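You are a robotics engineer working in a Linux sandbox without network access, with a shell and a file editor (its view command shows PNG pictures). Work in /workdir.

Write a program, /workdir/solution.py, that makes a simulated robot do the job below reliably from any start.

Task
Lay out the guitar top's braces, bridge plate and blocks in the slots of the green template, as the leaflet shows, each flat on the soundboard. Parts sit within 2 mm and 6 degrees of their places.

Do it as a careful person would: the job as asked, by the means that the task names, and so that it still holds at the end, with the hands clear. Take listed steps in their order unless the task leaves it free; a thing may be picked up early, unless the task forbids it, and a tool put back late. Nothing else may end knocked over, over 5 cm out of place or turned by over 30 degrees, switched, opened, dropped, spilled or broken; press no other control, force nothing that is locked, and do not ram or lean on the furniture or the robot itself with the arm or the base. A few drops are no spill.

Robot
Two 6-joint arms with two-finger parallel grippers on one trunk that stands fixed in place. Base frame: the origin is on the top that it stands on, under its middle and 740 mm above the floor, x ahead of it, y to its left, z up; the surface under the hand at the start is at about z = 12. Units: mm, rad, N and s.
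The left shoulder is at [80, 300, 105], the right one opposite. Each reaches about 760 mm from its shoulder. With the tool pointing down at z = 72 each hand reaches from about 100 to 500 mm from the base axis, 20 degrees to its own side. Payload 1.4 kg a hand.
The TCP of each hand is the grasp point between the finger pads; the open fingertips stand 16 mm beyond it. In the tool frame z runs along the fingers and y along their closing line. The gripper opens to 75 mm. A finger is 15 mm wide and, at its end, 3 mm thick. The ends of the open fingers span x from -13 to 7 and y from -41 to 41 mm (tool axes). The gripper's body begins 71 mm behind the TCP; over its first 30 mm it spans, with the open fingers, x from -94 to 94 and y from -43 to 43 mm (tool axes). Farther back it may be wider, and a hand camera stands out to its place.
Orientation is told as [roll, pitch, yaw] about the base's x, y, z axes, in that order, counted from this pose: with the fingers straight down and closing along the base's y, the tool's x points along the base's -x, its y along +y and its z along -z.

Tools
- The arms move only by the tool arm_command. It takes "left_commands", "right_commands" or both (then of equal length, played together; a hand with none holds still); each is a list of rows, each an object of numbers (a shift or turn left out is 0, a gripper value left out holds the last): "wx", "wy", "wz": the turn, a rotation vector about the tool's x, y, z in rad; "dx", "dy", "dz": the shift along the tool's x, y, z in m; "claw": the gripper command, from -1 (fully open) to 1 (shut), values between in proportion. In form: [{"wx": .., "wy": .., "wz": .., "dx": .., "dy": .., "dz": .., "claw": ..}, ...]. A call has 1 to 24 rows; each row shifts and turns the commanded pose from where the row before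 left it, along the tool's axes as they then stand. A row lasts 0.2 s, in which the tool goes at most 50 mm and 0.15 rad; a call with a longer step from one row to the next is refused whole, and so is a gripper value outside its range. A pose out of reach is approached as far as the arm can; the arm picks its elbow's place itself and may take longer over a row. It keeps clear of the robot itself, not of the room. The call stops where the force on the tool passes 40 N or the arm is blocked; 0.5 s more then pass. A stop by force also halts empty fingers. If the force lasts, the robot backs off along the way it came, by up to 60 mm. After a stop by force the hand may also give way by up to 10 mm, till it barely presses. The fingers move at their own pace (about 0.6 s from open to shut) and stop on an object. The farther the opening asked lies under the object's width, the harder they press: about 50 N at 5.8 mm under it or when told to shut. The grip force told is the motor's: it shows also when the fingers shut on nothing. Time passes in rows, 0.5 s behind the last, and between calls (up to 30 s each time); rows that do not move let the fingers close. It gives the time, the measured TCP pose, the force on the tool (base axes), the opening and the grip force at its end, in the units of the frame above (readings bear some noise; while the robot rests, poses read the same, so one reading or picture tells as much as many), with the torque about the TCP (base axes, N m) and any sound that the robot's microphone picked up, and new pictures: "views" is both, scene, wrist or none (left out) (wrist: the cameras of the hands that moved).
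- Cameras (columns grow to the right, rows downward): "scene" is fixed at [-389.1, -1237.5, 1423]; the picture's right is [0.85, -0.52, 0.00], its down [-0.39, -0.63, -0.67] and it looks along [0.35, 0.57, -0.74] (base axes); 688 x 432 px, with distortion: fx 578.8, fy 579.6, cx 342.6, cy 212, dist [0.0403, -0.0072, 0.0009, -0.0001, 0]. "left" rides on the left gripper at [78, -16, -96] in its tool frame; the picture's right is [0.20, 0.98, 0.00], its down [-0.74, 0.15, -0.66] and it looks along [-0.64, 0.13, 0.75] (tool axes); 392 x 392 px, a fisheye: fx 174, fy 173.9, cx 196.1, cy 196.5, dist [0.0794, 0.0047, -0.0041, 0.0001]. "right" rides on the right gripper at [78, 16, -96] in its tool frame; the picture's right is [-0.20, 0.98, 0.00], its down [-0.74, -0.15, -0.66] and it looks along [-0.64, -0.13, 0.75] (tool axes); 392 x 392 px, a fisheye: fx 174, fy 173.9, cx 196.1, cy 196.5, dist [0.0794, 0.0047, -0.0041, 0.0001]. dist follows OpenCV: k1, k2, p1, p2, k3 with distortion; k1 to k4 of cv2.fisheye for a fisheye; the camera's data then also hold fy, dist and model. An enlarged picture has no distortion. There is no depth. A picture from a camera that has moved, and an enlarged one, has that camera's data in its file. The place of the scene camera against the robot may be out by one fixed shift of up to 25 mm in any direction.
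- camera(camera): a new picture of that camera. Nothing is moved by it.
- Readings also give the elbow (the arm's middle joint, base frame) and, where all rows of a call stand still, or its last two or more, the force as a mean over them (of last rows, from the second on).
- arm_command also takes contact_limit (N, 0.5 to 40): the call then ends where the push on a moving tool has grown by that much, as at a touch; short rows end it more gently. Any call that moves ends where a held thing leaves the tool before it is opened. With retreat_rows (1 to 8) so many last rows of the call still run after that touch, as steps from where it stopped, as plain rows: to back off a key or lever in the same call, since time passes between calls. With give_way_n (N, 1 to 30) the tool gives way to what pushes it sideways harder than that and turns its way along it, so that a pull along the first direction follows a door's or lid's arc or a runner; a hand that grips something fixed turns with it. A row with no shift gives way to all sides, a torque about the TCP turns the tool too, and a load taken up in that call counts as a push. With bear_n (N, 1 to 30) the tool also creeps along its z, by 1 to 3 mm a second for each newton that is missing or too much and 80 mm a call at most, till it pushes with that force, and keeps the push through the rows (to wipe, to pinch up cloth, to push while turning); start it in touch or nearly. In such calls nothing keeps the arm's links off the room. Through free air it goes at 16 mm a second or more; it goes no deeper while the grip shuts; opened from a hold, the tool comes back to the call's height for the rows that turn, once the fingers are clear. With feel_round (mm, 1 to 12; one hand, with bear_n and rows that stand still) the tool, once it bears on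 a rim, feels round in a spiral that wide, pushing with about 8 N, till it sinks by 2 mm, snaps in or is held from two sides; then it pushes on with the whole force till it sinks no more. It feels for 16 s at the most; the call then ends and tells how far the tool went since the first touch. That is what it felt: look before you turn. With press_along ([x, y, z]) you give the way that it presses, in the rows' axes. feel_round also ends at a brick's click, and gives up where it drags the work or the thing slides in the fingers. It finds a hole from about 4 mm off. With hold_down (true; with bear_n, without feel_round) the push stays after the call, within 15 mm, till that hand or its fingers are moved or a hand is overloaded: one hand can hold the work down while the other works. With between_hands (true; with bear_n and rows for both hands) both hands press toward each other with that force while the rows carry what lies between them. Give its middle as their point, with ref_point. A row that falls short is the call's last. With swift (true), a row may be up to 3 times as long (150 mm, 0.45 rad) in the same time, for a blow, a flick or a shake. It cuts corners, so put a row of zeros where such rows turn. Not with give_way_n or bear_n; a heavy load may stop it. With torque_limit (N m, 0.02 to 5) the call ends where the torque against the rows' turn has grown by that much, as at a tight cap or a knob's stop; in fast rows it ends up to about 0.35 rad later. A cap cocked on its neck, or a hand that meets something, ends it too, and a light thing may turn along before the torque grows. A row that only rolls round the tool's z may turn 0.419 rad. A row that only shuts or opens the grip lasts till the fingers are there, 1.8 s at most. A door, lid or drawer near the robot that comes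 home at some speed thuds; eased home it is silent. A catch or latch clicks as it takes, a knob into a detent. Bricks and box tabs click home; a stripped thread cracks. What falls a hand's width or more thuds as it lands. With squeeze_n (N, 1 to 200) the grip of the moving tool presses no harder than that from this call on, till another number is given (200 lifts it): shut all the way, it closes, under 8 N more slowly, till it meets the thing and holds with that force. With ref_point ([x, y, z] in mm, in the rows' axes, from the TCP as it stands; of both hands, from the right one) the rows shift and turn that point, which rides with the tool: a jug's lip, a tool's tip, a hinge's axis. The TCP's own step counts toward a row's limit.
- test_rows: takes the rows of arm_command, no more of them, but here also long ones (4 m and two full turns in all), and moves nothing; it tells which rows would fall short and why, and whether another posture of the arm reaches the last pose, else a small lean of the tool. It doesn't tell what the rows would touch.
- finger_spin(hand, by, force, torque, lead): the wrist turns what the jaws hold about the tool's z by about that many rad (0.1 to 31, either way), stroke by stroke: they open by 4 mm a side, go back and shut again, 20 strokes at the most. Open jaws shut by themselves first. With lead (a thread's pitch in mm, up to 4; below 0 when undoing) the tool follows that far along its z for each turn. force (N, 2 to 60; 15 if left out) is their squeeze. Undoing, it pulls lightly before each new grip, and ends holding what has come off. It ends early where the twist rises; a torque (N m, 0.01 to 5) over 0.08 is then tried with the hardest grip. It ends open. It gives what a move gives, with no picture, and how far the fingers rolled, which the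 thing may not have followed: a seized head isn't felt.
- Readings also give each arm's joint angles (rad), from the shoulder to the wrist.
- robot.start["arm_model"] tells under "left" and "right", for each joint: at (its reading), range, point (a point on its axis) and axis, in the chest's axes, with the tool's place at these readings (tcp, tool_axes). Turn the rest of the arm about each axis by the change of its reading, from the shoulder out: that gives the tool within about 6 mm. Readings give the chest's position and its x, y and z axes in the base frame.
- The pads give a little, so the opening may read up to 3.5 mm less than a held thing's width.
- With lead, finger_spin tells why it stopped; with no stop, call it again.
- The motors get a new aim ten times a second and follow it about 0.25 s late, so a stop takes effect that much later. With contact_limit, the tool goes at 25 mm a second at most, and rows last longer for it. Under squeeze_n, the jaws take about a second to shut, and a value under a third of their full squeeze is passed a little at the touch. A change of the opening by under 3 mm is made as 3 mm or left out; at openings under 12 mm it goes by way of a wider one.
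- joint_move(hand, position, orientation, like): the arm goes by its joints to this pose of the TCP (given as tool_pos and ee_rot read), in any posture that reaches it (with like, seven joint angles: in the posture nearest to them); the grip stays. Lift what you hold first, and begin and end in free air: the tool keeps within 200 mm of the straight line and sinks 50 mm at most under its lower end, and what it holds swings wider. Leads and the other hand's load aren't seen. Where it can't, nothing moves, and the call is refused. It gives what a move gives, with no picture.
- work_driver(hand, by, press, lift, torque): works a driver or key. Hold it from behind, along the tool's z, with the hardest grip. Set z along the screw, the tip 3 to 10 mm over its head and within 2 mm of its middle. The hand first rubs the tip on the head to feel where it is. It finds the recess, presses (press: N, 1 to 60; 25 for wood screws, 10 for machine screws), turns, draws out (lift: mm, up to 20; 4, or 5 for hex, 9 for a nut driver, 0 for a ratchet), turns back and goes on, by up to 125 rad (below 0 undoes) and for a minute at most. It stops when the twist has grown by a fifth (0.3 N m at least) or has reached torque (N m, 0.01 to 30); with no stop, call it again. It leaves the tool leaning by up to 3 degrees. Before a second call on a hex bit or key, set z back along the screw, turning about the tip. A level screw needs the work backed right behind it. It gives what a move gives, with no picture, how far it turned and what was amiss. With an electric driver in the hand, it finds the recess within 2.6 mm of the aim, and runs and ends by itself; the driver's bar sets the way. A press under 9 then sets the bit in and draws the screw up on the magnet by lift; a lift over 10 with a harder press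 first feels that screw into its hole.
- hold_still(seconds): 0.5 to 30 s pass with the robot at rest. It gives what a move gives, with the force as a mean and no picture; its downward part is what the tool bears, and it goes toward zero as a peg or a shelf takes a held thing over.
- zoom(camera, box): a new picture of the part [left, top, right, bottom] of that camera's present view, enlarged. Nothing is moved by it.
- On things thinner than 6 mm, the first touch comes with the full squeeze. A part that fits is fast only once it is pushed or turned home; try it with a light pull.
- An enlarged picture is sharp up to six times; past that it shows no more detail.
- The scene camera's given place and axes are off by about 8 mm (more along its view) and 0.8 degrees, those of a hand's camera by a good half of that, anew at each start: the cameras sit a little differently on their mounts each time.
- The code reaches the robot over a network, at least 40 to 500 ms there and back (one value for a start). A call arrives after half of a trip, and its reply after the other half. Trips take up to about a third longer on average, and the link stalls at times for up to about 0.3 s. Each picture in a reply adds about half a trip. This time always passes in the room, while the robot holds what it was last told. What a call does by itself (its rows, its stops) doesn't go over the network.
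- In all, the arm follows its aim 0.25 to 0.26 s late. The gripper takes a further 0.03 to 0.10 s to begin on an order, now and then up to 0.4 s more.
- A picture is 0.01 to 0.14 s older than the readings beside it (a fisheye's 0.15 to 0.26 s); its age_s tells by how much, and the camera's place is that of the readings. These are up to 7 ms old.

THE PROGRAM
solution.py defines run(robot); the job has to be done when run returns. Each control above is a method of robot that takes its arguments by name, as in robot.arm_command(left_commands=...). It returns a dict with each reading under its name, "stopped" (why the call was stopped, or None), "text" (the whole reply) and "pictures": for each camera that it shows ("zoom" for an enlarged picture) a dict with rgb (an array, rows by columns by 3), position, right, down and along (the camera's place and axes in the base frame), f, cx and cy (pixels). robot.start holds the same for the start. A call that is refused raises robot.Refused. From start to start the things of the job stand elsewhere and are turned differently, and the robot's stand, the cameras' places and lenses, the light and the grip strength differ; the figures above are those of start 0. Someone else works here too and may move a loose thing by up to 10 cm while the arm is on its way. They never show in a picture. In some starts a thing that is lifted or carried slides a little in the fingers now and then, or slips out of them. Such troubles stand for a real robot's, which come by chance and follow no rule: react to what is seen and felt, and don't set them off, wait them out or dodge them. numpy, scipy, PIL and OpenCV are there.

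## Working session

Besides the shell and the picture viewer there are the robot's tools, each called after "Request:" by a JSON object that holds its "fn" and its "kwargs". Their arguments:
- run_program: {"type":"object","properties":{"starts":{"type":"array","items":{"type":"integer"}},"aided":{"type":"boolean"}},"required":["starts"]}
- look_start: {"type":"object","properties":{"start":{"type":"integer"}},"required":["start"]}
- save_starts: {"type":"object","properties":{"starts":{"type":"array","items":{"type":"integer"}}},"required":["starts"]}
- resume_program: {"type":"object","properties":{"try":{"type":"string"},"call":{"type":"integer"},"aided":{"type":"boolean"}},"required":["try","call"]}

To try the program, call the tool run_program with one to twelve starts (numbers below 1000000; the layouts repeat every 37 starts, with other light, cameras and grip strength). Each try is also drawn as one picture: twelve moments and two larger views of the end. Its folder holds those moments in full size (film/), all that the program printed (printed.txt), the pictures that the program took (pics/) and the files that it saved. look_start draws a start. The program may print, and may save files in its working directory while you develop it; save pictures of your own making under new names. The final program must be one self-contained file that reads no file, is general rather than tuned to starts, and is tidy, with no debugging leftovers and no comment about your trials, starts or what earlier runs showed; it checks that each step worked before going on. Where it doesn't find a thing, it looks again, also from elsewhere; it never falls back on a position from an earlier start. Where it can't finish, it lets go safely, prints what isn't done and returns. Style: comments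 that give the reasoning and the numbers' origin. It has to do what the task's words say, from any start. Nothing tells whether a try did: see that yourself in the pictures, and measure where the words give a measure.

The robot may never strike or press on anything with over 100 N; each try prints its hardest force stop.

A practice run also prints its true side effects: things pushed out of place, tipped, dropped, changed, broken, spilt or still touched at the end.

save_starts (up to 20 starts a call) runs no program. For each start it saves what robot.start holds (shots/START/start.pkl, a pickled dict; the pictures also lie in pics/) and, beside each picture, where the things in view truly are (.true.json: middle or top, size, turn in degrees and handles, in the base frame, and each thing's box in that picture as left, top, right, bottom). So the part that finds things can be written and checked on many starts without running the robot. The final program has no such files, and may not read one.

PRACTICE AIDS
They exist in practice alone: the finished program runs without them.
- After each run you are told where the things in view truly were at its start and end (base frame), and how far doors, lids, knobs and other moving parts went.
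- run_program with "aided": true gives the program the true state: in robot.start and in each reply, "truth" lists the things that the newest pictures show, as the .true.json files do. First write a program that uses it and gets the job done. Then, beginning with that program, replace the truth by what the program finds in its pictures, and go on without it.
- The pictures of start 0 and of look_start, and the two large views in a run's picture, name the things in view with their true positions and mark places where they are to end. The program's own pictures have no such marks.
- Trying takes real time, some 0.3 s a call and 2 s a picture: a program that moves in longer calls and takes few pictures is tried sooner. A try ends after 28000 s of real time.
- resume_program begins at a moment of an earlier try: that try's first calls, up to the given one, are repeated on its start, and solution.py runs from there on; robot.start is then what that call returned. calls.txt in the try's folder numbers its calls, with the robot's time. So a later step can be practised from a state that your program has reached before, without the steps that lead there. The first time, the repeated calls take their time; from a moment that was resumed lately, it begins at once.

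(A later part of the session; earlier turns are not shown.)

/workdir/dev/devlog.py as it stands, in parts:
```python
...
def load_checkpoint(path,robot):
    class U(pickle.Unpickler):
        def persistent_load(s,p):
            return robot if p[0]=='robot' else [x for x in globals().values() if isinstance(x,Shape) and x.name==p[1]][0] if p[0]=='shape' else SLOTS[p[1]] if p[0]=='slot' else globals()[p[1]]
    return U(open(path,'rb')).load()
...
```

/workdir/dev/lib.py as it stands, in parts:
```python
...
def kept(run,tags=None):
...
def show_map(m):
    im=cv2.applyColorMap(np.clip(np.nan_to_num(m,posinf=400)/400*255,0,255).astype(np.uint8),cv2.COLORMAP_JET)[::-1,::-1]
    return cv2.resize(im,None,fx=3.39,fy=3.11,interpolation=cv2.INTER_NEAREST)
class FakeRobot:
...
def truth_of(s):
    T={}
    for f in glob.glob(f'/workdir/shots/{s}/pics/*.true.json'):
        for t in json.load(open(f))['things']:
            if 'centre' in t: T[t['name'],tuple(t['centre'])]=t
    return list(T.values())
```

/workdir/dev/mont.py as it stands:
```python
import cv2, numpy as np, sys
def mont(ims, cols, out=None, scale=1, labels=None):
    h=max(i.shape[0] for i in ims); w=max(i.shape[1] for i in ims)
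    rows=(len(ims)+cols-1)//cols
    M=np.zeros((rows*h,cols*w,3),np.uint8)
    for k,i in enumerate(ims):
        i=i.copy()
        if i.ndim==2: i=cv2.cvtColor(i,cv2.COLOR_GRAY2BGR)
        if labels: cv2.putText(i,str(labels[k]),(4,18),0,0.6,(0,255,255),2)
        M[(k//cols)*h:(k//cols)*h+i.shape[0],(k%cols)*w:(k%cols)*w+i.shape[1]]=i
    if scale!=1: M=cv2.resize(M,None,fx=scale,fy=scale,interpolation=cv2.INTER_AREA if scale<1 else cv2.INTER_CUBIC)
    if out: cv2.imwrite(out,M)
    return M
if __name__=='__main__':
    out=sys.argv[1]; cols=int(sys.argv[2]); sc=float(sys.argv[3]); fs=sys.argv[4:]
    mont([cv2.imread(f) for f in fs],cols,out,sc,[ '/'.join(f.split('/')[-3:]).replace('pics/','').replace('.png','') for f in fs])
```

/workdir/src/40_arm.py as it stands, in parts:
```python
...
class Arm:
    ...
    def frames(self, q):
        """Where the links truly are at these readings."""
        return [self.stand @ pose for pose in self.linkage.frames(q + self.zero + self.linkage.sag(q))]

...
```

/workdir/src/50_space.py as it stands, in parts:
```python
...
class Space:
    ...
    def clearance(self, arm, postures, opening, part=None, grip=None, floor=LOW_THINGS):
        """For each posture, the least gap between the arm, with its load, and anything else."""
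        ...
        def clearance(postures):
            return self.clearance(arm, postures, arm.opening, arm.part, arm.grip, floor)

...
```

```bash
cd /workdir; cat src/80_job.py; cat build.py; cat dev/lib.py; cat dev/ed.py; cat dev/s.sh dev/w.sh; ls dev
```

```text
# ----------------------------------------------------------------------------------------------
# The job
# ----------------------------------------------------------------------------------------------

class Job(Handler):
    RELAY_COST = 3.0  # laying a part down and taking it anew, in the units of a grasp's cost

    def feasible(self, arm, tools, opening, part):
        """Which stacks of tool poses (poses by ways) the arm can take without meeting anything."""
        postures = arm.solve(tools)
        good = (arm.linkage.room(postures) > 0.06).all(0)
        for posture in postures:
            if good.any():
                good[good] = self.space.clearance(arm, posture[good], opening, part, floor=-5) > 2
        return good

    def can_take(self, arm, part, pose, grasps):
        tools = pose @ grasps.tool
        away = np.where(grasps.square[:, None, None], lifted(pose) @ grasps.tool, tools)
        good = self.feasible(arm, np.array([raised(tools, CARRY_HEIGHT), tools, away]), part.shape.width + 14, part)
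        failures = (norm(tools[:, None, :2, 3] - np.reshape(self.snags, (-1, 3))[:, :2]) < 14).sum(1)
        return good & (failures == failures[good].min(initial=99))

    def can_put(self, arm, part, pose, grips):
        return self.feasible(arm, np.array([pose, lifted(pose)])[:, None] @ inverse(grips), part.shape.width + 8, part)

    def ways_to_seat(self, part, slot):
        """For each arm and each way round that the part may lie: the grasps with which it can be seated."""
        grasps, ways = grasps_of(part.shape, True), []
        tools = np.array([tipped(part.shape, end, side, 4, 4) for end in (1, -1) for side in (1, -1)])[:, None] @ grasps.tool
        for arm, seat in itertools.product(self.arms, slot.seats):
            pose = self.calibration.template_pose @ seat
            reached = grasps[(arm.linkage.room(arm.solve(pose @ tools)) > 0.04).all(0)]
            ways.append((arm, seat, reached[self.can_put(arm, part, pose, reached.grip)]))
        return ways

    def best_way(self, part, pose, ways):
        """The cost, arm, seat and grasp of the best of the ways that begin with the part in this pose."""
        return min(((grasp.cost, arm, seat, grasp) for arm, seat, grasps in ways
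                    for grasp in grasps[self.can_take(arm, part, pose, grasps)][:1]),
                   key=lambda way: way[0], default=(np.inf, None, None, None))

    def free_spots(self, part):
        """Poses for a part on bare bench, and a cost for how tight it is there."""
        cells, shape = self.space.cells, part.shape
        vacated = (part.lowest < 4) & (shape.distance(place(inverse(part.pose), cells + 3 * UP)) < 18)
        room = np.minimum.reduce([distance_transform_edt(self.bare | vacated, Space.CELL) - Space.CELL / 2, self.distance_to_board(cells),
                                  self.space.distance_to_parts(cells, part), self.space.distance_to_base(cells) - 10])
        reach = np.min([norm(cells - arm.linkage.foot) for arm in self.arms], 0)
        near = (170 < reach) & (reach < 560) & (norm(cells) > 175)  # the robot keeps a hand off its own body
        middles = self.random.permutation(cells[(room > shape.width / 2 + 12) & near])[:1200]
        yaws = np.arange(36) * np.pi / 18 + self.random.uniform(0, 1, (len(middles), 1))
        spots = flat_pose(middles[:, :1], middles[:, 1:2], 0, yaws).reshape(-1, 4, 4)
        index = (place_each(spots, shape.outline) - Space.CORNER)[..., :2] / Space.CELL
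        margins = map_coordinates(room, np.moveaxis(index, -1, 0), order=1).min(1)
        chosen = self.random.permutation(np.flatnonzero(margins > 12))[:2500]
        return spots[chosen], (np.maximum(30 - margins[chosen], 0) / 10) ** 2

    def plan_relay(self, part, ways, holds):
        """Where to lay a part so that it can be seated from there, or at least lies handier.

        `holds` are the arms with the grasps that they can take it by. Gives cost, arm, grasp and spot.
        """
        spots, tightness = self.free_spots(part)

        def cheapest(arm, grasps):
            grasps = grasps[np.unique(np.geomspace(1, len(grasps), 40).round().astype(int)) - 1]
            reached = arm.linkage.room(arm.solve(lifted(spots)[:, None] @ inverse(grasps.grip))) > 0.2
            return np.where(reached.any(1), grasps.cost[reached.argmax(1)], np.inf), grasps[reached.argmax(1)]

        onward = 100 + np.max([norm(spots[:, :3, 3] - arm.linkage.foot) for arm in self.arms], 0) / 20
        for arm, _, grasps in ways:
            if len(grasps):
                onward = np.minimum(onward, cheapest(arm, grasps)[0])
        onward += tightness + norm(spots[:, :3, 3] - part.middle) / 500 + self.RELAY_COST
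        plans = [(cost / 2 + rest, arm, grasp, spot) for arm, grasps in holds if len(grasps)
                 for cost, grasp, rest, spot in zip(*cheapest(arm, grasps), onward, spots) if cost < np.inf]
        plans.sort(key=lambda plan: plan[0])
        fallback = (np.inf, None, None, None)
        for cost, arm, grasp, spot in plans[:20] + plans[20:400:5]:
            if self.can_put(arm, part, spot, grasp.grip[None])[0]:
                if self.best_way(part, spot, ways)[0] < cost:
                    return cost, arm, grasp, spot
                fallback = min(fallback, (cost + 100, arm, grasp, spot), key=lambda plan: plan[0])
        return fallback

    def plan(self, part, slot):
        """The next carry toward the slot: arm, grasp, and either the seat or a spot on the bench."""
        ways, fine = self.ways_to_seat(part, slot), part.laid or not part.shape.thin
        cost, arm, seat, grasp = self.best_way(part, part.pose, ways if fine else [])
        if cost > self.RELAY_COST + 1:
            for square in (True, False)[not fine:]:
                grasps = grasps_of(part.shape, square)
                relay = self.plan_relay(part, ways, [(arm, grasps[self.can_take(arm, part, part.pose, grasps)]) for arm in self.arms])
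                if relay[0] < cost:
                    log('plan relay', part.shape.name, cost, relay[0], relay[1].side, square, relay[2].cost, pp(relay[3]))  #DEV
                    return relay[1], relay[2], None, relay[3]
                if arm is not None:
                    break
        if arm is None:
            raise Setback(f"no way to take the {part.shape.name}")
        log('plan direct', part.shape.name, cost, arm.side, pp(grasp.grip))  #DEV
        return arm, grasp, seat, None

    def advance(self, part, slot):
        """Carry a part once: into its slot if that can be done, else to a better place on the bench."""
        for _ in range(4):
            arm, grasp, seat, spot = self.plan(part, slot)
            if seat is not None or self.is_free(part, spot):
                break
        else:
            raise Setback(f"no room to lay the {part.shape.name} down")
        self.pick(arm, part, grasp)
        if seat is None:
            self.lay_down(arm, spot)
        else:
            self.seat_part(arm, seat)
            part.slot = slot if self.inspect(part, seat) else None

    def is_free(self, part, spot):
        """Look whether a spot is still bare."""
        cells = self.space.cells
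        covered = self.bare & (part.shape.distance(place(inverse(spot), cells)) < 3)
        self.take_in(self.look_with_either(place(spot, part.shape.corners), 230).look())
        return self.bare[covered].all()

    def lose(self, part):
        """Forget a part and what was seen of the bench round it."""
        self.parts.remove(part)
        self.bare &= part.shape.distance(place(inverse(part.pose), self.space.cells)) > 30
        self.seen_from[norm(self.space.cells - part.middle * [1, 1, 0]) < 130] = np.inf
        self.examined = [patch for patch in self.examined if norm(patch.middle - part.middle) > 200]
        self.patches = []

    def free_hands(self):
        """After a setback: lay down what is still held, and lift the hands."""
        for arm in self.arms:
            if arm.part is not None and arm.opening < arm.part.shape.width - 4:
                arm.part = arm.grip = None
            if arm.part is not None:
                part, held = arm.part, np.rec.array([(np.eye(4), arm.grip, 0, 0, 0, False)], GRASP)
                arm.lift(lifted(part.pose) @ inverse(arm.grip))
                spot = self.plan_relay(part, [], [(arm, held)])[3]
                if spot is None:
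                    raise Setback(f"no room to lay the {part.shape.name} down")
                self.lay_down(arm, spot)
            elif arm.tool[2, 3] < 75:
                self.let_go(arm)

    def fill(self, slot):
        """Get a part into a slot, starting afresh from what is seen after each setback."""
        near, setbacks = None, 0
        for _ in range(10):
            part = None
            try:
                log('=====', SLOTS.index(slot), slot.shape.name)  #DEV
                self.free_hands()
                if not self.loose(slot):
                    self.search([slot.shape], near)
                if not self.loose(slot):
                    return
                part = self.loose(slot)[0]
                self.arms[0].send([self.arms[0].aim]); checkpoint(self)  #DEV
                self.advance(part, slot)
                if part.slot is slot:
                    return
            except Setback as setback:
                log('SETBACK', setback)  #DEV
                if part is not None and all(arm.part is not part or arm.opening < part.shape.width - 4 for arm in self.arms):
                    near = part.middle
                    self.lose(part)
                setbacks += 1
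                if setbacks > 2:
                    return

    def loose(self, slot):
        """The known parts that would fit a slot and sit in none, the nearest first."""
        seat = self.calibration.template_pose @ slot.seat
        return sorted((part for part in self.parts if part.shape is slot.shape and part.slot is None),
                      key=lambda part: norm(seat[:3, 3] - part.middle))

    def open_slots(self):
        return [slot for slot in SLOTS if all(part.slot is not slot for part in self.parts)]


def run(robot):
    job = restore(robot)[0]  #DEV
    if job is None:  #DEV
        job = Job(robot)
        job.begin()
        job.search(SHAPES)
        compare(job.parts)  #DEV
    for slot in job.open_slots():
        job.fill(slot)
    for arm in job.arms:
        job.park(arm)
    print("Not done:", [slot.shape.name for slot in job.open_slots()])
"""python build.py [experiment.py] -> solution.py ; python build.py final -> without the DEV lines"""
import glob,sys,re
text=''.join(open(f).read() for f in sorted(glob.glob('/workdir/src/*.py')))
arg=sys.argv[1] if len(sys.argv)>1 else ''
if arg=='final':
    text=''.join(l for l in text.splitlines(True) if '#DEV' not in l)
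else:
    text+='\n'+open('/workdir/dev/devlog.py').read()
    if arg: text+='\n'+open(arg).read()
    text+='\nrun=dev_wrap(run)\n'
compile(text,'solution.py','exec')
open('/workdir/solution.py','w').write(text); print(len(text.splitlines()),'lines')
import glob,pickle,sys,json,time
sys.path.insert(0,'/workdir/dev')
for f in sorted(glob.glob('/workdir/src/*.py')):
    exec(compile(open(f).read(),f,'exec'))
from mont import mont
np.set_printoptions(suppress=True,linewidth=170,precision=2)
def start(s): return pickle.load(open(f'/workdir/shots/{s}/start.pkl','rb'))
def bgr(v,z=1):
    im=np.clip(v.rgb[...,::-1],0,255).astype(np.uint8).copy()
    return im if z==1 else cv2.resize(im,None,fx=z,fy=z,interpolation=cv2.INTER_CUBIC)
def dots(im,px,col,z=1,r=0):
    for p in px:
        if np.isfinite(p).all() and abs(p).max()<1e4: cv2.circle(im,((p+.5)*z-.5).round().astype(int),r,col,-1)
def show_fit(target,v,pose,reach=1,z=2,im=None):
    im=bgr(v,z) if im is None else im
    P,n,px,sc=find_edges(target,v,pose,reach); u=v.project(place(pose,P)); ok=abs(dot(u-px,n))<3.5*np.hypot(.15,.1*sc)
    dots(im,u[ok],(255,0,0),z,1); dots(im,u[~ok],(0,0,255),z,1); dots(im,px[~ok],(0,255,255),z,0); return im
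exec(open('/workdir/dev/devlog.py').read())
def log(*a): print(*[round(float(x),2) if isinstance(x,(float,np.floating)) else x for x in a])
def keep(*a): pass
def kept(run,tags=None):
    d=glob.glob(f'/workdir/runs/{run}')[0]; out=[]
    def fat(x):
        if isinstance(x,list): return [fat(y) for y in x]
        if isinstance(x,dict) and 'view' in x:
            v=View.__new__(View); v.__dict__.update(x['view']); v.rgb=cv2.imread(f"{d}/my/{v.number}.png")[...,::-1].astype(np.float32); return v
        if isinstance(x,dict) and 'shape' in x: return [s for s in SHAPES+[SPACER] if s.name==x['shape']][0]
        if isinstance(x,dict) and 'fit' in x: f=Fit(None); f.__dict__.update(x['fit']); return f
        return x
    with open(d+'/kept.pkl','rb') as f:
        while True:
            try: tag,n,a=pickle.load(f)
            except EOFError: break
            if tags is None or (tags(tag,n) if callable(tags) else tag in tags): out.append((tag,n,*fat(a)))
    return out
def show_map(m):
    im=cv2.applyColorMap(np.clip(np.nan_to_num(m,posinf=400)/400*255,0,255).astype(np.uint8),cv2.COLORMAP_JET)[::-1,::-1]
    return cv2.resize(im,None,fx=3.39,fy=3.11,interpolation=cv2.INTER_NEAREST)
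class FakeRobot:
    class Refused(Exception): pass
    def __init__(s,st): s.start=st
def rstart(run): return pickle.load(open(glob.glob(f'/workdir/runs/{run}')[0]+'/start.pkl','rb'))
def truth_of(s):
    T={}
    for f in glob.glob(f'/workdir/shots/{s}/pics/*.true.json'):
        for t in json.load(open(f))['things']:
            if 'centre' in t: T[t['name'],tuple(t['centre'])]=t
    return list(T.values())
import glob
def sub(f,a,b):
    f=glob.glob(f'/workdir/src/{f}*')[0] if f[0].isdigit() else f
    s=open(f).read(); assert s.count(a)>=1,(f,a); open(f,'w').write(s.replace(a,b,1))
def cut(f,a,b,new=''):
    """replace from a up to (not including) b"""
    f=glob.glob(f'/workdir/src/{f}*')[0] if f[0].isdigit() else f
    s=open(f).read(); i=s.index(a); j=s.index(b,i+1) if b else len(s); open(f,'w').write(s[:i]+new+s[j:])
# sh dev/s.sh RUN [pattern] [width]
for d in /workdir/runs/$1*; do echo $d; grep -E "^\[[0-9]+\] (${2:-=====|plan|OFF|INSPECT|laid|SETB|Trace|STOP|SOUND|end:})" $d/log.txt | sed 's/np.float64//g' | cut -c1-${3:-130}; done
# sh w.sh RUN from to [exclude]
awk -F'[][]' -v a=$2 -v b=$3 '$2>=a && $2<=b' /workdir/runs/$1/log.txt | grep -v -E "box|CHECKP${4:+|$4}" | sed 's/dq \[[^]]*\]//; s/np.float64//g' | cut -c1-${5:-120}
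006_start25.pkl
006_start3.pkl
__pycache__
an2.py
an3.py
an4.py
cal25.pkl
camx.py
devlog.py
e10.py
e5.py
e6.py
e7.py
e8.py
e9.py
ed.py
exp1.py
exp2.py
exp3.py
exp4.py
home.py
ins.sh
kin.py
layouts.py
lib.py
mont.py
plot.py
s.sh
t1.py
t10.py
t11.py
t12.py
t13.py
t14.py
t15.py
t16.py
t17.py
t18.py
t19.py
t2.py
t20.py
t21.py
t22.py
t23.py
t24.py
t25.py
t3.py
t4.py
t5.py
t6.py
t7.py
t8.py
t9.py
templates.pkl
tfit0.py
tm.py
tr.py
trials.py
v1.py
w.sh
```

```bash
cd /workdir; nproc; free -g; cat dev/devlog.py; ls runs | tail; ls runs/027_start33; cat runs/027_start33/printed.txt | tail -20
```

```text
2
               total        used        free      shared  buff/cache   available
Mem:               3           0           3           0           0           3
Swap:              0           0           0
import pickle,time,traceback,copy,os,sys,json
np.set_printoptions(suppress=True,linewidth=200,precision=2)
class DEV: refused=0; limit=2100; calls=0; pics=0; truth={}; kept=[]; t0=time.time(); f=None; reply=None; clock=0; job=None
def tw(p): return to_twist(p)*[1,1,1,57.3,57.3,57.3]
def pp(p): return np.r_[p[:3,3],Rotation.from_matrix(p[:3,:3]).as_euler('xyz',degrees=True)].round(1)
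def log(*a):
    if DEV.f is None: DEV.f=open('log.txt','w')
    print(f'[{DEV.calls}]',*[round(float(x),2) if isinstance(x,(float,np.floating)) else ' '.join(str(x).split()).replace('[ ','[') for x in a],file=DEV.f,flush=True)
def keep(tag,*a):
    def slim(x):
        if isinstance(x,(list,tuple)): return [slim(y) for y in x]
        if isinstance(x,View): return {'view':{k:v for k,v in x.__dict__.items() if k in('size','focal','centre','lens','dist','pose','gripper','side','q','opening','tool','number')}}
        if isinstance(x,Shape): return {'shape':x.name}
        if isinstance(x,Fit): return {'fit':x.__dict__}
        return x
    with open('kept.pkl','ab') as f: pickle.dump((tag,DEV.calls,slim(a)),f)
class Spy:
    def __init__(s,robot):
        s.r=robot; s.start=robot.start; s.Refused=robot.Refused; s.see(robot.start)
    def see(s,r):
        DEV.reply=r; DEV.clock=r.get('clock',DEV.clock)
        for n,p in (r.get('pictures') or {}).items(): p['number']=f'{DEV.calls:03d}_{n}'; DEV.pics+=1; os.makedirs('my',exist_ok=True); cv2.imwrite('my/'+p['number']+'.png',p['rgb'][...,::-1])
        t=r.get('truth')
        if t:
            t=t if isinstance(t,list) else t.get('things',[])
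            DEV.last_truth=t
    def __getattr__(s,name):
        def call(**kw):
            if time.time()-DEV.t0>DEV.limit or os.path.exists('/workdir/STOP'): raise RuntimeError('real time is up')
            try: r=getattr(s.r,name)(**kw)
            except s.Refused as e:
                DEV.refused+=1; log('REFUSED',str(e)[:300])
                if DEV.refused>12: raise RuntimeError('too many refusals')
                raise
            DEV.calls+=1; s.see(r)
            if r.get('stopped'): log('STOPPED',r['stopped'][:200])
            if 'sound' in r.get('text','').lower() or 'heard' in r.get('text','').lower(): log('SOUND',[l for l in r['text'].splitlines() if 'sound' in l.lower() or 'heard' in l.lower()])
            return r
        return call
def dev_wrap(fn):
    def wrapped(robot):
        DEV.t0=time.time(); c0=time.process_time()
        pickle.dump(robot.start,open('start.pkl','wb'))
        try: fn(Spy(robot))
        except Exception: log(traceback.format_exc()); print(traceback.format_exc()[-900:])
        finally: log('end: pics',DEV.pics,'clock',DEV.clock,'real',time.time()-DEV.t0,'cpu',time.process_time()-c0)
    return wrapped
def true_parts(truth):
    out=[]
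    for t in truth:
        for s in SHAPES:
            if s.name==t['name']:
                out.append(Part(s,flat_pose(*t['centre'][:2],max(0,t['centre'][2]-s.height/2),np.radians(t['yaw'])+(np.pi/2 if s.wood=='red' else 0)))); out[-1].truth=t
    return out
def checkpoint(job,**extra):
    class P(pickle.Pickler):
        def persistent_id(s,o):
            if isinstance(o,Spy): return ('robot',)
            if isinstance(o,Shape): return ('shape',o.name)
            if isinstance(o,Slot): return ('slot',SLOTS.index(o))
            if isinstance(o,type) and globals().get(o.__name__) is o and o.__module__==Spy.__module__: return ('class',o.__name__)
    os.makedirs('cp',exist_ok=True)
    with open(f'cp/{DEV.calls}.pkl','wb') as f: P(f).dump((job,extra,DEV.calls,DEV.clock))
    open('cp/index.txt','a').write(f'{DEV.calls} {DEV.clock} {DEV.reply["left_tool_pos"][0]} {DEV.reply["right_tool_pos"][0]}\n'); log('CHECKPOINT')
def load_checkpoint(path,robot):
    class U(pickle.Unpickler):
        def persistent_load(s,p):
            return robot if p[0]=='robot' else [x for x in globals().values() if isinstance(x,Shape) and x.name==p[1]][0] if p[0]=='shape' else SLOTS[p[1]] if p[0]=='slot' else globals()[p[1]]
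    return U(open(path,'rb')).load()
def restore(robot):
    import glob
    st=robot.start
    if st['clock']<1: return None,None
    best=[]
    for f in sorted(glob.glob('/workdir/runs/*/cp/index.txt'))[::-1]:
        for l in open(f):
            n,c,a,b=l.split(); best.append((round(abs(float(c)-st['clock'])/10+abs(float(a)-st['left_tool_pos'][0])+abs(float(b)-st['right_tool_pos'][0]),3),len(best),f.replace('index.txt',n+'.pkl')))
    d,_,path=min(best); job,extra,DEV.calls,_=load_checkpoint(path,robot); log('restored',path,d); job.__class__=Job; return job,extra
def layout_truth():
    import glob,re
    s=int(re.search(r'start(\d+)',os.getcwd()).group(1))%37; T={}
    for f in glob.glob(f'/workdir/shots/{s}/pics/*.true.json'):
        for t in json.load(open(f))['things']:
            if 'centre' in t: T[t['name'],tuple(t['centre'])]=t
    return true_parts(list(T.values()))
def compare(parts):
    T=layout_truth()
    for p in parts:
        t=min((t for t in T if t.shape is p.shape),key=lambda t:norm(t.middle-p.middle),default=None)
        if t: log('FOUND',p.shape.name,(p.middle-t.middle).round(),round(np.degrees(wrap(yaw_of(p.pose)-yaw_of(t.pose)))),pp(p.pose)[3:5])
def truth_near(part):
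    p=min((p for p in true_parts(getattr(DEV,'last_truth',[])) if p.shape is part.shape),key=lambda p:norm(p.middle-part.middle),default=None)
    return p and (p.truth['tilt'],p.truth['foot_top_z'][0]-15,p.truth['foot_top_z'][1]-15-int(part.shape.height))
024_start0
024_start7
025_start11
025_start18
026_start11
026_start18
027_start1
027_start15
027_start23
027_start33
calls.txt
cp
film
film.png
kept.pkl
log.txt
my
pics
printed.txt
solution.py
start.pkl
Not done: ['long finger brace', 'short finger brace']
```

```bash
cd /workdir; sh dev/w.sh 027_start33 440 470 "glide off|settle" 170; echo ....; sh dev/w.sh 027_start33 600 700 "glide off|settle" 170
```

```text
[442] track long finger brace 0.96 54 [2. -0.5 -0. -0.1 0. 0.1] z 0.86
[444] track long finger brace 1.0 51 [0.3 -1.4 -0.9 -0. -0.1 0.2] z -0.03
[449] floor at -0.13 part -0.03 [0.0, 0.0, 0.0, 0.0]
[456] shut 5.6 [2.8 1.5 0.1 -0.4 0.7 0. ] 55.3
[458] track long finger brace 1.0 22 [-0.8 0.1 0.1 -0.2 -0.2 0.2] z 47.9
[459] STOPPED stopped in row 17 (right hand): the held thing left the tool; the commanded pose is now the measured one
[459] stop stopped in row 17 (right hand): the held thing left the tool; the commanded pose is now the measured one
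[459] SETBACK the right arm was stopped: stopped in row 17 (right hand): the held thing left the tool; the commanded pose is now the measured one
[459] ===== 4 long finger brace
[463] plan direct long finger brace 0.82 right [5.5 -0. 23.8 180. 30. 0. ]
[467] track long finger brace 0.97 56 [1.8 1.4 -1. 0. -0.2 -0.1] z -0.51
[469] track long finger brace 1.0 53 [0.2 -0.2 -0.9 0. -0. 0.2] z -1.42
....
[601] ===== 7 short finger brace
[602] plan relay short finger brace inf 3.71 left True 0.0 [290. 90. 0. 0. 0. 17.6]
[612] track short finger brace 0.98 51 [-0.6 -1.6 0.3 -0.1 -0. 0.1] z 1.59
[614] track short finger brace 1.0 52 [0. -0. 0.1 -0.1 0. 0. ] z 1.72
[617] floor at 2.13 part 1.71 [0.0, 0.0, 0.0, 0.0]
[619] shut 5.9 [2. 0.2 -0.1 0. 0.1 0.1] 55.3
[620] STOPPED stopped in row 6 (left hand): the held thing left the tool; the commanded pose is now the measured one
[620] stop stopped in row 6 (left hand): the held thing left the tool; the commanded pose is now the measured one
[620] SETBACK the left arm was stopped: stopped in row 6 (left hand): the held thing left the tool; the commanded pose is now the measured one
[620] ===== 7 short finger brace
[623] explore [50. 140. 0.]
[628] recognise pale [50. 133. 7.] 40 [('short finger brace', 0.14, 1.0, [1.1, -0.0]), ('short finger brace', 2.62, 0.62, [3.7, 89.9])]
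[629] plan relay short finger brace inf 3.16 left True 0.0 [120. 130. 0. 0. 0. -77.1]
[635] track short finger brace 1.0 52 [0.3 -0.5 0.4 -0.1 -0. 0.1] z 1.52
[637] track short finger brace 1.0 52 [-0.2 -0.3 0.2 -0. -0. 0. ] z 1.7
[640] floor at 2.07 part 1.7 [0.0, 0.0, 0.0, 0.0]
[642] shut 5.9 [0.2 0.1 -0.2 -0.1 0.2 -0.2] 54.7
[643] STOPPED stopped in row 9 (left hand): the held thing left the tool; the commanded pose is now the measured one
[643] stop stopped in row 9 (left hand): the held thing left the tool; the commanded pose is now the measured one
[643] SETBACK the left arm was stopped: stopped in row 9 (left hand): the held thing left the tool; the commanded pose is now the measured one
[643] ===== 7 short finger brace
[646] explore [50. 130. 0.]
[651] recognise pale [49. 128. 7.] 40 [('short finger brace', 0.96, 0.98, [4.6, 89.7])]
[652] SETBACK no way to take the short finger brace
[652] ===== 8 long tone bar
[653] plan direct long tone bar 0.0 right [1. -0. 22.5 180. 0. -0. ]
[658] track long tone bar 0.95 54 [1.5 1.3 0. -0. 0. 0.3] z 0.06
[660] track long tone bar 0.98 60 [0.2 0.4 0.3 -0. 0. -0.2] z 0.34
[664] floor at 1.96 part 0.34 [0.0, 0.0, 0.0, 0.0]
[666] shut 5.9 [-0.9 0.5 -1.1 -0.1 -0.2 0.5] 55.1
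[668] track long tone bar 1.0 41 [-0.5 0.2 0.1 -0.3 -0.2 0.3] z 46.24
[673] track long tone bar 0.91 39 [0.7 0. 0. -0.2 0. -0.1] z 26.45
[673] sight right 0.91 295 [1.18 0.08 0.88 0.24 -0.17 -0.01]
[677] rim at 2.92 [-3. 2.9 2.9 0.1 -0.1 -0. ]
[679] side [[-2.4 1.2 -0.8] [-0.9 3.7 21.2]] F [3. -2. -1.]
[680] end [[0.4 -0.2 -4.2] [2.5 -0.3 22.7]] F [-5. -1. 3.]
[682] home [[1.2 0.5 -0.6] [1.2 -0.3 -2.1]] F [2. 1. 2.]
[682] OFF long tone bar [1.2 -0.1 -1.4] [-2.3 0.6 1.8]
[688] sight right 0.93 409 [0.19 -0.77 0.77 0.05 -0.18 0.24]
[688] track long tone bar 1.0 58 [0.1 -0.1 -0. 0. -1.3 -0.1] z 14.92
[688] INSPECT long tone bar [0.3 0.2 1.9] (0, 0.0, 0.0)
[688] ===== 9 short tone bar
[689] plan direct short tone bar 0.0 right [1. -0. 22.5 180. 0. -0. ]
[694] track short tone bar 0.96 55 [1.5 -1.1 0. -0. 0. -0.3] z 3.33
[696] track short tone bar 1.0 61 [1.2 -1.1 -0.3 0. 0. 0.2] z 3.0
[700] floor at 1.14 part 3.0 [0.0, 0.0, 0.0, 0.0]
```

```bash
cd /workdir; sh dev/w.sh 027_start33 555 601 "glide off|settle" 150; echo; grep -E "recognise|notch|explore|FOUND" runs/027_start1/log.txt | sed 's/np.float64//g' | cut -c1-170 | head -50
```

```text
[555] recognise pale [302. 336. 7.] 60 [('maple spacer', 0.56, 0.94, [0.2, 0.5]), ('long finger brace', 2.78, 0.6, [11.0, 89.4])]
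[558] recognise pale [373. 383. 7.] 110 []
[558] explore [670. 360. 0.]
[561] explore [650. 230. 0.]
[563] explore [730. -140. 0.]
[567] explore [700. -270. 0.]
[569] explore [670. -660. 0.]
[571] explore [550. -770. 0.]
[573] explore [70. 970. 0.]
[576] explore [240. 960. 0.]
[578] explore [590. 780. 0.]
[580] explore [690. 530. 0.]
[580] explore [450. 880. 0.]
[582] explore [50. -430. 0.]
[585] explore [50. -670. 0.]
[587] explore [700. 0. 0.]
[590] explore [720. 550. 0.]
[595] recognise pale [373. 382. 7.] 106 []
[601] ===== 7 short finger brace

[62] recognise pale [222. 306. 7.] 169 [('long tone bar', 0.45, 1.0, [2.4, 0.3]), ('transverse bar', 2.63, 0.5, [-7.8, 0.0]), ('long tone bar', 3.07, 0.56, [4.3, 90.6])]
[65] recognise red [299. 546. 20.] 77 [('neck block', 0.28, 1.0, [0.9, 0.5]), ('end block', 3.01, 0.46, [-2.1, -0.1])]
[68] recognise pale [409. 600. 7.] 40 [('short finger brace', 0.16, 1.0, [1.6, 0.0]), ('short finger brace', 2.63, 0.63, [4.3, 90.1])]
[71] recognise pale [504. 388. 7.] 141 [('flat brace', 1.18, 0.8, [1.4, 0.6]), ('flat brace', 1.19, 0.8, [1.0, 0.4]), ('short tone bar', 2.23, 0.59, [2.3, -0.0])]
[74] recognise pale [505. 327. 7.] 279 [('lower cross brace', 1.85, 0.69, [3.2, 0.2]), ('lower cross brace', 4.22, 0.3, [4.7, 89.8])]
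[75] notch [-0. 0.44 0. -0. ] [526.8 298.9 3.2 0.2 -0.3 132.2]
[78] recognise pale [639. 343. 7.] 57 [('long finger brace', 0.17, 1.0, [0.0, 0.1]), ('maple spacer', 2.05, 0.74, [-3.6, 89.7]), ('maple spacer', 2.24, 0.66, [-8.2, 0.0])
[82] recognise pale [717. 378. 7.] 190 [('transverse bar', 1.24, 0.83, [1.3, -0.0]), ('transverse bar', 3.31, 0.52, [1.5, 89.5])]
[85] recognise red [712. 283. 20.] 70 [('end block', 0.21, 1.0, [-0.8, 0.2]), ('end block', 3.85, 0.35, [6.2, 90.0])]
[89] recognise pale [725. 522. 7.] 62 [('maple spacer', 0.85, 0.9, [1.6, 0.0]), ('maple spacer', 2.97, 0.56, [-0.3, 90.4])]
[97] recognise pale [149. -9. 7.] 219 []
[100] recognise red [147. -148. 20.] 103 [('bridge plate', 0.99, 0.9, [9.3, -0.3]), ('bridge plate', 1.02, 0.92, [9.3, -0.4])]
[104] recognise pale [195. -246. 7.] 130 [('short tone bar', 0.94, 0.86, [1.7, -0.1])]
[107] recognise pale [328. -202. 7.] 39 [('short finger brace', 0.31, 1.0, [1.4, 0.1]), ('short finger brace', 2.51, 0.69, [4.0, 90.1])]
[110] recognise pale [43. -102. 7.] 59 [('long finger brace', 0.28, 1.0, [2.1, -0.3]), ('maple spacer', 2.22, 0.62, [-7.0, 0.2]), ('maple spacer', 2.24, 0.74, [-1.6, 89.8
[120] recognise pale [200. -62. 7.] 238 []
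[141] explore [50. 260. 0.]
[146] explore [190. -520. 0.]
[149] explore [710. 20. 0.]
[160] explore [470. 840. 0.]
[162] explore [660. 700. 0.]
[164] explore [50. 450. 0.]
[166] explore [630. -150. 0.]
[168] explore [420. -370. 0.]
[172] explore [710. -80. 0.]
[172] explore [730. 70. 0.]
[180] recognise pale [127. 11. 7.] 261 [('lower cross brace', 0.91, 0.86, [1.0, 0.0]), ('lower cross brace', 2.79, 0.65, [0.2, 90.3])]
[181] notch [-0. -0. 0.01 0.02] [160.7 -22.6 1. 0. -0.4 -45.4]
[197] FOUND long tone bar [-14. 6. 2.] -180 [0.3 -0. ]
[197] FOUND neck block [-15. 7. 1.] 180 [0.5 0. ]
[197] FOUND short finger brace [-13. 6. 2.] 180 [0. -0.1]
[197] FOUND flat brace [-12. 6. 1.] -180 [0.6 0.2]
[197] FOUND lower cross brace [-11. 5. 3.] 0 [-0.2 0.3]
[197] FOUND long finger brace [-12. 9. 0.] 0 [0.1 0. ]
[197] FOUND transverse bar [-11. 9. 1.] 0 [-0. 0.2]
[197] FOUND end block [-11. 8. -1.] 1 [0.2 -0.3]
[197] FOUND bridge plate [-10. 5. 1.] 0 [-0.3 -0.2]
[197] FOUND short tone bar [-10. 3. 2.] 180 [-0.1 -0.1]
[197] FOUND short finger brace [-9. 4. 1.] 180 [0.1 0.4]
[197] FOUND long finger brace [-11. 5. 2.] 0 [-0.3 0.2]
[464] explore [410. 600. 0.]
[467] explore [360. 550. 0.]
[470] explore [450. 650. 0.]
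[473] explore [460. 550. 0.]
[476] explore [350. 650. 0.]
[479] explore [320. -160. 0.]
[485] recognise pale [146. -7. 7.] 235 []
[489] recognise pale [265. -262. 7.] 40 [('short finger brace', 0.16, 1.0, [1.5, 0.0]), ('short finger brace', 2.68, 0.62, [4.1, 89.9])]
[492] recognise pale [153. -16. 7.] 277 [('lower cross brace', 0.35, 1.0, [-2.3, 0.6]), ('lower cross brace', 3.1, 0.52, [0.3, 90.1])]
[493] notch [-0. 0. 0.07 0.02] [150.3 -13. -2.3 0.6 0.5 -45. ]
```

View /workdir/runs/027_start1/film.png

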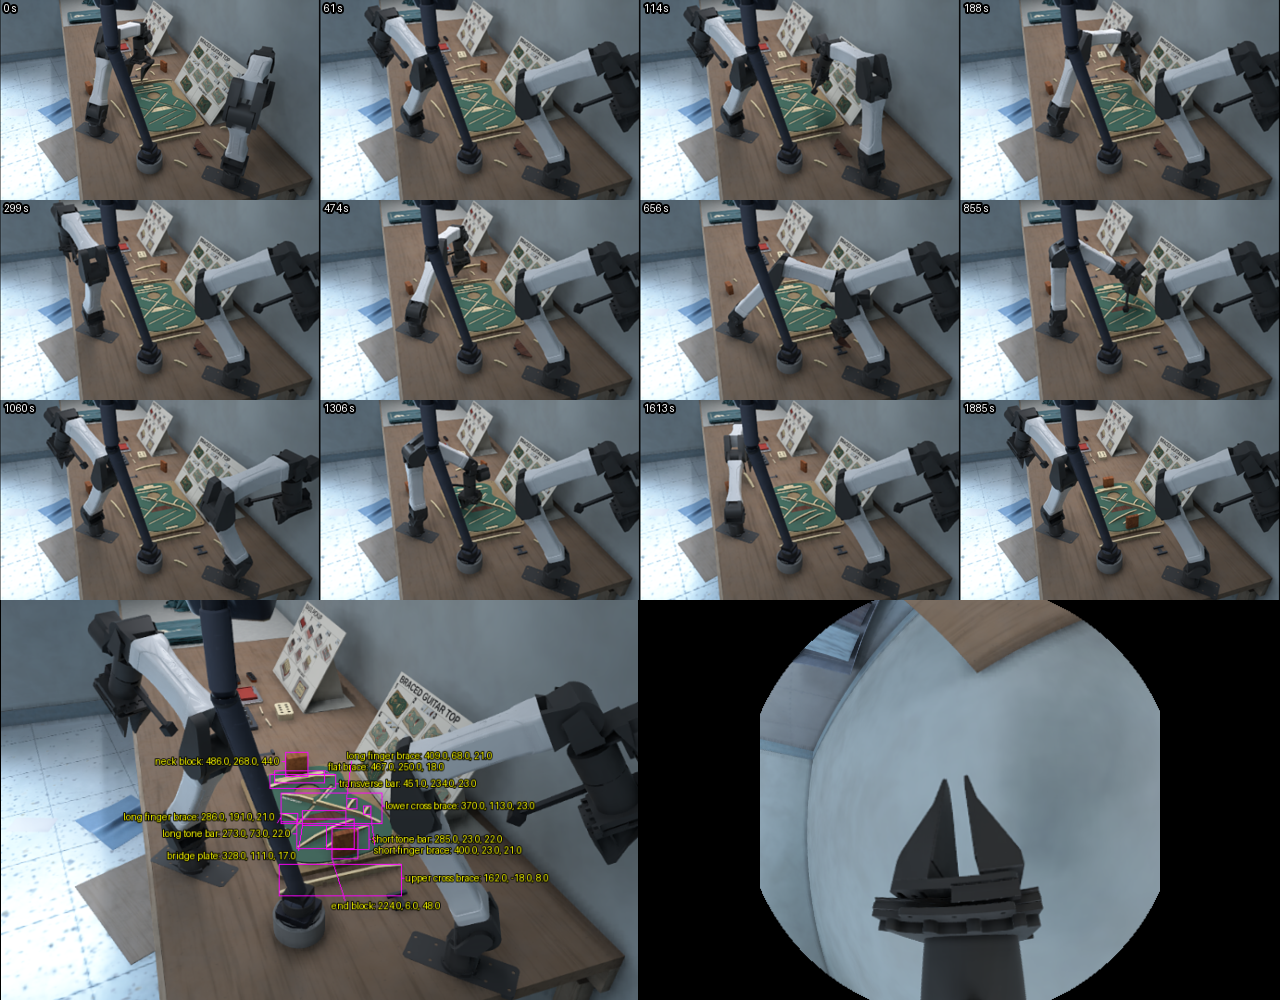

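```bash
cd /workdir/dev; rm -f ../view/a.png; cat tr.py; python tr.py 027_start1 97 120 180 181 485 493; cd ..; sh dev/w.sh 027_start1 445 482 "glide off|settle" 210
```

```text
from lib import *
# python tr.py run call call ... : tracked fits
ims=[]
for a in sys.argv[1:]:
    if not a.isdigit(): run=a; continue
    K=kept(run,lambda t,n:t=='track' and n==int(a))
    if K:
        _,n,v,sh,p0,f,sol=K[-1]; ims.append(show_fit(Silhouette(sh,sol),v,f.pose,1,1))
    else: ims.append(cv2.imread(glob.glob(f'/workdir/runs/{run}/my/{int(a):03d}_*')[0]))
mont(ims,min(4,len(ims)),'../view/a.png')
[448] sight left 0.87 301 [-0.55 -1.91 -0.77 -0.34 0.16 0.16]
[448] track long finger brace 1.0 33 [-0. -0. 0.4 0.3 0.4 -0. ] z 15.35
[448] INSPECT long finger brace [0. 0.1 0.6] (0, 0.0, 0.0)
[448] ===== 5 short finger brace
[449] plan relay short finger brace inf 3.93 right True 0.09 [300. -190. 0. 0. 0. -79.8]
[451] STOPPED stopped in row 11 (right hand): the arm was blocked; the commanded pose is now the measured one
[451] stop stopped in row 11 (right hand): the arm was blocked; the commanded pose is now the measured one
[452] STOPPED stopped in row 3 (right hand): the arm was blocked (forearm on something outside); the commanded pose is now the measured one
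[452] stop stopped in row 3 (right hand): the arm was blocked (forearm on something outside); the commanded pose is now the measured one
[458] track short finger brace 0.0 0 [-0. -0. -0. 0. -0. -0.] z 1.45
[458] SETBACK the short finger brace is not where it was
[458] ===== 5 short finger brace
[462] plan direct short finger brace 0.82 left [5.5 0. 23.8 180. -30. 180. ]
[464] STOPPED stopped in row 3 (right hand): the arm was blocked; the commanded pose is now the measured one
[464] stop stopped in row 3 (right hand): the arm was blocked; the commanded pose is now the measured one
[464] SETBACK the right arm was stopped: stopped in row 3 (right hand): the arm was blocked; the commanded pose is now the measured one
[464] ===== 5 short finger brace
[464] explore [410. 600. 0.]
[465] STOPPED stopped in row 3 (right hand): the arm was blocked; the commanded pose is now the measured one
[465] stop stopped in row 3 (right hand): the arm was blocked; the commanded pose is now the measured one
[466] STOPPED stopped in row 3 (right hand): the arm was blocked; the commanded pose is now the measured one
[466] stop stopped in row 3 (right hand): the arm was blocked; the commanded pose is now the measured one
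[467] STOPPED stopped in row 3 (right hand): the arm was blocked; the commanded pose is now the measured one
[467] stop stopped in row 3 (right hand): the arm was blocked; the commanded pose is now the measured one
[467] explore [360. 550. 0.]
[468] STOPPED stopped in row 3 (right hand): the arm was blocked; the commanded pose is now the measured one
[468] stop stopped in row 3 (right hand): the arm was blocked; the commanded pose is now the measured one
[469] STOPPED stopped in row 3 (right hand): the arm was blocked; the commanded pose is now the measured one
[469] stop stopped in row 3 (right hand): the arm was blocked; the commanded pose is now the measured one
[470] STOPPED stopped in row 3 (right hand): the arm was blocked; the commanded pose is now the measured one
[470] stop stopped in row 3 (right hand): the arm was blocked; the commanded pose is now the measured one
[470] explore [450. 650. 0.]
[471] STOPPED stopped in row 3 (right hand): the arm was blocked; the commanded pose is now the measured one
[471] stop stopped in row 3 (right hand): the arm was blocked; the commanded pose is now the measured one
[472] STOPPED stopped in row 3 (right hand): the arm was blocked; the commanded pose is now the measured one
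[472] stop stopped in row 3 (right hand): the arm was blocked; the commanded pose is now the measured one
[473] STOPPED stopped in row 3 (right hand): the arm was blocked (forearm on something outside); the commanded pose is now the measured one
[473] stop stopped in row 3 (right hand): the arm was blocked (forearm on something outside); the commanded pose is now the measured one
[473] explore [460. 550. 0.]
[474] STOPPED stopped in row 3 (right hand): the arm was blocked; the commanded pose is now the measured one
[474] stop stopped in row 3 (right hand): the arm was blocked; the commanded pose is now the measured one
[475] STOPPED stopped in row 3 (right hand): the arm was blocked; the commanded pose is now the measured one
[475] stop stopped in row 3 (right hand): the arm was blocked; the commanded pose is now the measured one
[476] stop row 1 (row 1: joint 4 at its end (1 is at the shoulder); short by 14.0 mm and 0.052 rad)
[476] explore [350. 650. 0.]
[477] stop row 1 (row 1: joint 4 at its end (1 is at the shoulder); short by 15.0 mm and 0.052 rad)
[478] STOPPED stopped in row 3 (right hand): the arm was blocked; the commanded pose is now the measured one
[478] stop stopped in row 3 (right hand): the arm was blocked; the commanded pose is now the measured one
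[479] stop row 1 (row 1: joint 4 at its end (1 is at the shoulder); short by 14.0 mm and 0.052 rad)
[479] explore [320. -160. 0.]
[480] stop row 1 (row 1: joint 4 at its end (1 is at the shoulder); short by 15.0 mm and 0.035 rad)
```

View /workdir/view/a.png

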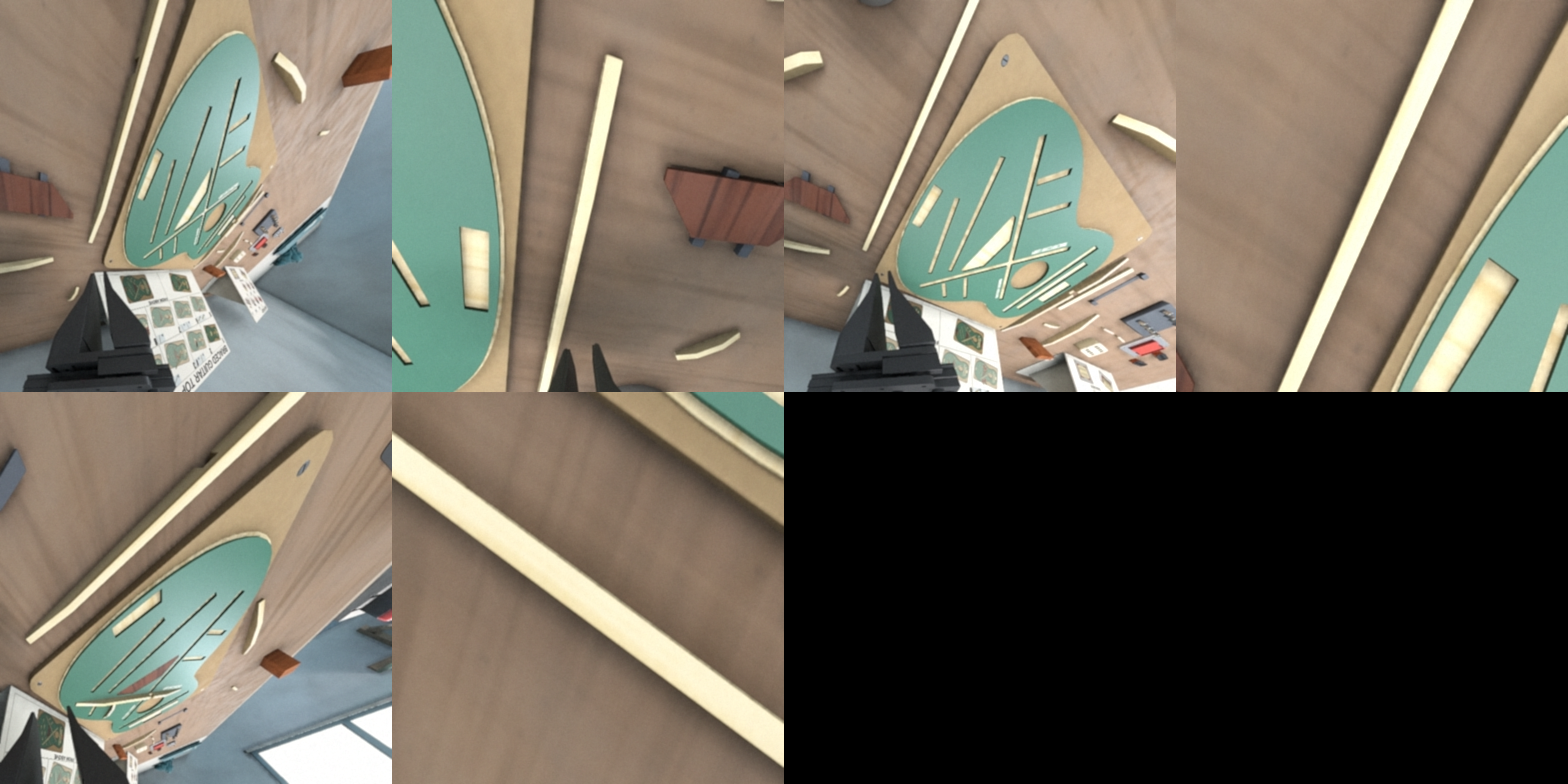

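```bash
cd /workdir/dev; cat > t26.py <<'E'
from lib import *
job=load_checkpoint('/workdir/runs/027_start1/cp/449.pkl',FakeRobot(None))[0]
arm=job.arms[1]
for t,n,side,a0,a1,q,aims,F,text in kept('027_start1',lambda t,n:t=='send' and 450<=n<=453 or t=='send' and n in(464,476,481,482)):
    fr=arm.frames(q); print(n,side,'from',a0,'to',a1,'\n   q',q,'F',F,'\n   ',[f[:3,3].round() for f in fr[2:]], 'clear',job.space.clearance(arm,q[None],20))
    if n==451: print(text)
for t in truth_of(1):
    if 'leaf' in t['name'] or 'card' in t['name']: print(t)
print([t['name'] for t in truth_of(1)])
cv2.imwrite('../view/a.png',show_map(job.space.free_from))
E
rm -f ../view/a.png; python t26.py; ls ../runs/027_start1/film
```

```text
450 left from [-0.31  0.2   1.47  0.92 -0.47 -0.11] to [ 1.3  -0.55  1.35  1.69  0.01 -0.01] 
   q [ 1.34 -0.55  1.37  1.66 -0.04 -0.03] F [ 1.4 -0.7 -2.5] 
    [array([  25., -413.,  330.]), array([  64., -231.,  499.]), array([  76., -189.,  439.]), array([  93., -131.,  278.])] clear [42.65]
451 right from [-1.3  -0.55  1.35  1.69 -0.01 -0.01] to [-0.07  0.03  1.56  1.58  0.06 -1.2 ] 
   q [-0.44 -0.22  1.59  1.77  0.02 -0.63] F [-5.9  5.3  2.9] 
    [array([  19., -281.,  362.]), array([ 241., -388.,  414.]), array([ 240., -388.,  340.]), array([ 222., -339.,  176.])] clear [38.36]
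clock: 900.8
left_tool_pos: [104.5, 471.6, 286.8]
left_ee_rot: [-0.012, -0.665, 1.307]
left_ft_force: [0.8, -0.2, -0.2]
left_torque: [-0.01, 0.0, 0.0]
left_width: 13.7
left_grip_force: 0.1
left_joint angles: [-1.34, -0.555, 0.0, 1.606, 1.426, 1.538, -0.026]
left_elbow: [32.8, 184.1, 329.1]
right_tool_pos: [230.4, -349.5, 173.0]
right_ee_rot: [0.014, 0.007, -1.072]
right_ft_force: [-5.9, 5.3, 2.9]
right_torque: [0.1, 0.3, -0.02]
right_width: 10.1
right_grip_force: 0.0
right_joint angles: [-0.443, -0.218, 0.0, 1.829, 1.529, 1.555, 0.628]
right_elbow: [26.0, -283.8, 363.0]
right joints allow a turn about the tool's z of: [0.873, -2.269]
the right forearm leant on something, up to 43 N
chest position: [-0.1, -0.1, 105.1]
chest axes: [[1.0, 0.0, 0.0001], [0.0, 1.0, -0.0001], [-0.0001, 0.0001, 1.0]]
stops so far: 1
stopped in row 11 (right hand): the arm was blocked; the commanded pose is now the measured one
452 right from [-0.44 -0.22  1.59  1.77  0.02 -0.63] to [-0.08 -0.11  1.7   1.55  0.06 -1.43] 
   q [-0.43 -0.23  1.6   1.77  0.   -0.65] F [-3.9  2.1 -0.5] 
    [array([  16., -280.,  361.]), array([ 240., -385.,  413.]), array([ 239., -385.,  339.]), array([ 219., -338.,  174.])] clear [41.12]
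453 right from [-0.43 -0.23  1.6   1.77  0.   -0.65] to [-0.08 -0.2   1.77  1.55  0.07 -1.6 ] 
   q [-0.09 -0.2   1.77  1.55  0.06 -1.57] F [-0.16 -1.    1.54] 
    [array([  18., -294.,  362.]), array([ 269., -317.,  365.]), array([ 270., -318.,  291.]), array([ 276., -258.,  130.])] clear [50.13]
464 right from [ 0.07  0.18  1.51  1.51  0.11 -1.2 ] to [-1.3  -0.55  1.35  1.67 -0.01  0.01] 
   q [ 0.04  0.15  1.54  1.53  0.11 -1.15] F [-7.1 -0.1 -0.8] 
    [array([ 113., -295.,  367.]), array([ 363., -286.,  338.]), array([ 356., -287.,  265.]), array([ 320., -226.,  108.])] clear [21.31]
476 right from [-0.16 -0.04  1.58  1.8   0.06 -0.94] to [-1.3  -0.55  1.35  1.67 -0.01  0.01] 
   q [-0.15 -0.04  1.58  1.8   0.06 -0.94] F [1.1 0.9 1.2] 
    [array([  61., -298.,  369.]), array([ 310., -339.,  380.]), array([ 295., -337.,  308.]), array([ 245., -277.,  154.])] clear [31.15]
481 right from [-0.17 -0.06  1.58  1.8   0.05 -0.93] to [ 0.01 -0.02  1.51  1.62  0.09 -1.46] 
   q [ 0.01 -0.01  1.52  1.61  0.08 -1.45] F [-2.84 -0.99 -1.17] 
    [array([  69., -297.,  369.]), array([ 320., -297.,  386.]), array([ 320., -298.,  312.]), array([ 314., -236.,  152.])] clear [27.4]
{'name': 'leaflet', 'centre': [538.0, -52.0, 133.0], 'size': [420.0, 193.0, 265.0], 'yaw': -133.0, 'tilt': 0, 'foot_top_z': [0.0, 265.0], 'box': [-13, 88, 116, 388]}
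['lower cross brace', 'upper cross brace', 'transverse bar', 'flat brace', 'long tone bar', 'short tone bar', 'long finger brace', 'short finger brace', 'long finger brace', 'short finger brace', 'bridge plate', 'neck block', 'end block', 'leaflet', 'pole piece', 'pole piece']
00_0s.png
01_61s.png
02_114s.png
03_188s.png
04_299s.png
05_474s.png
06_656s.png
07_855s.png
08_1060s.png
09_1306s.png
10_1613s.png
11_1885s.png
```

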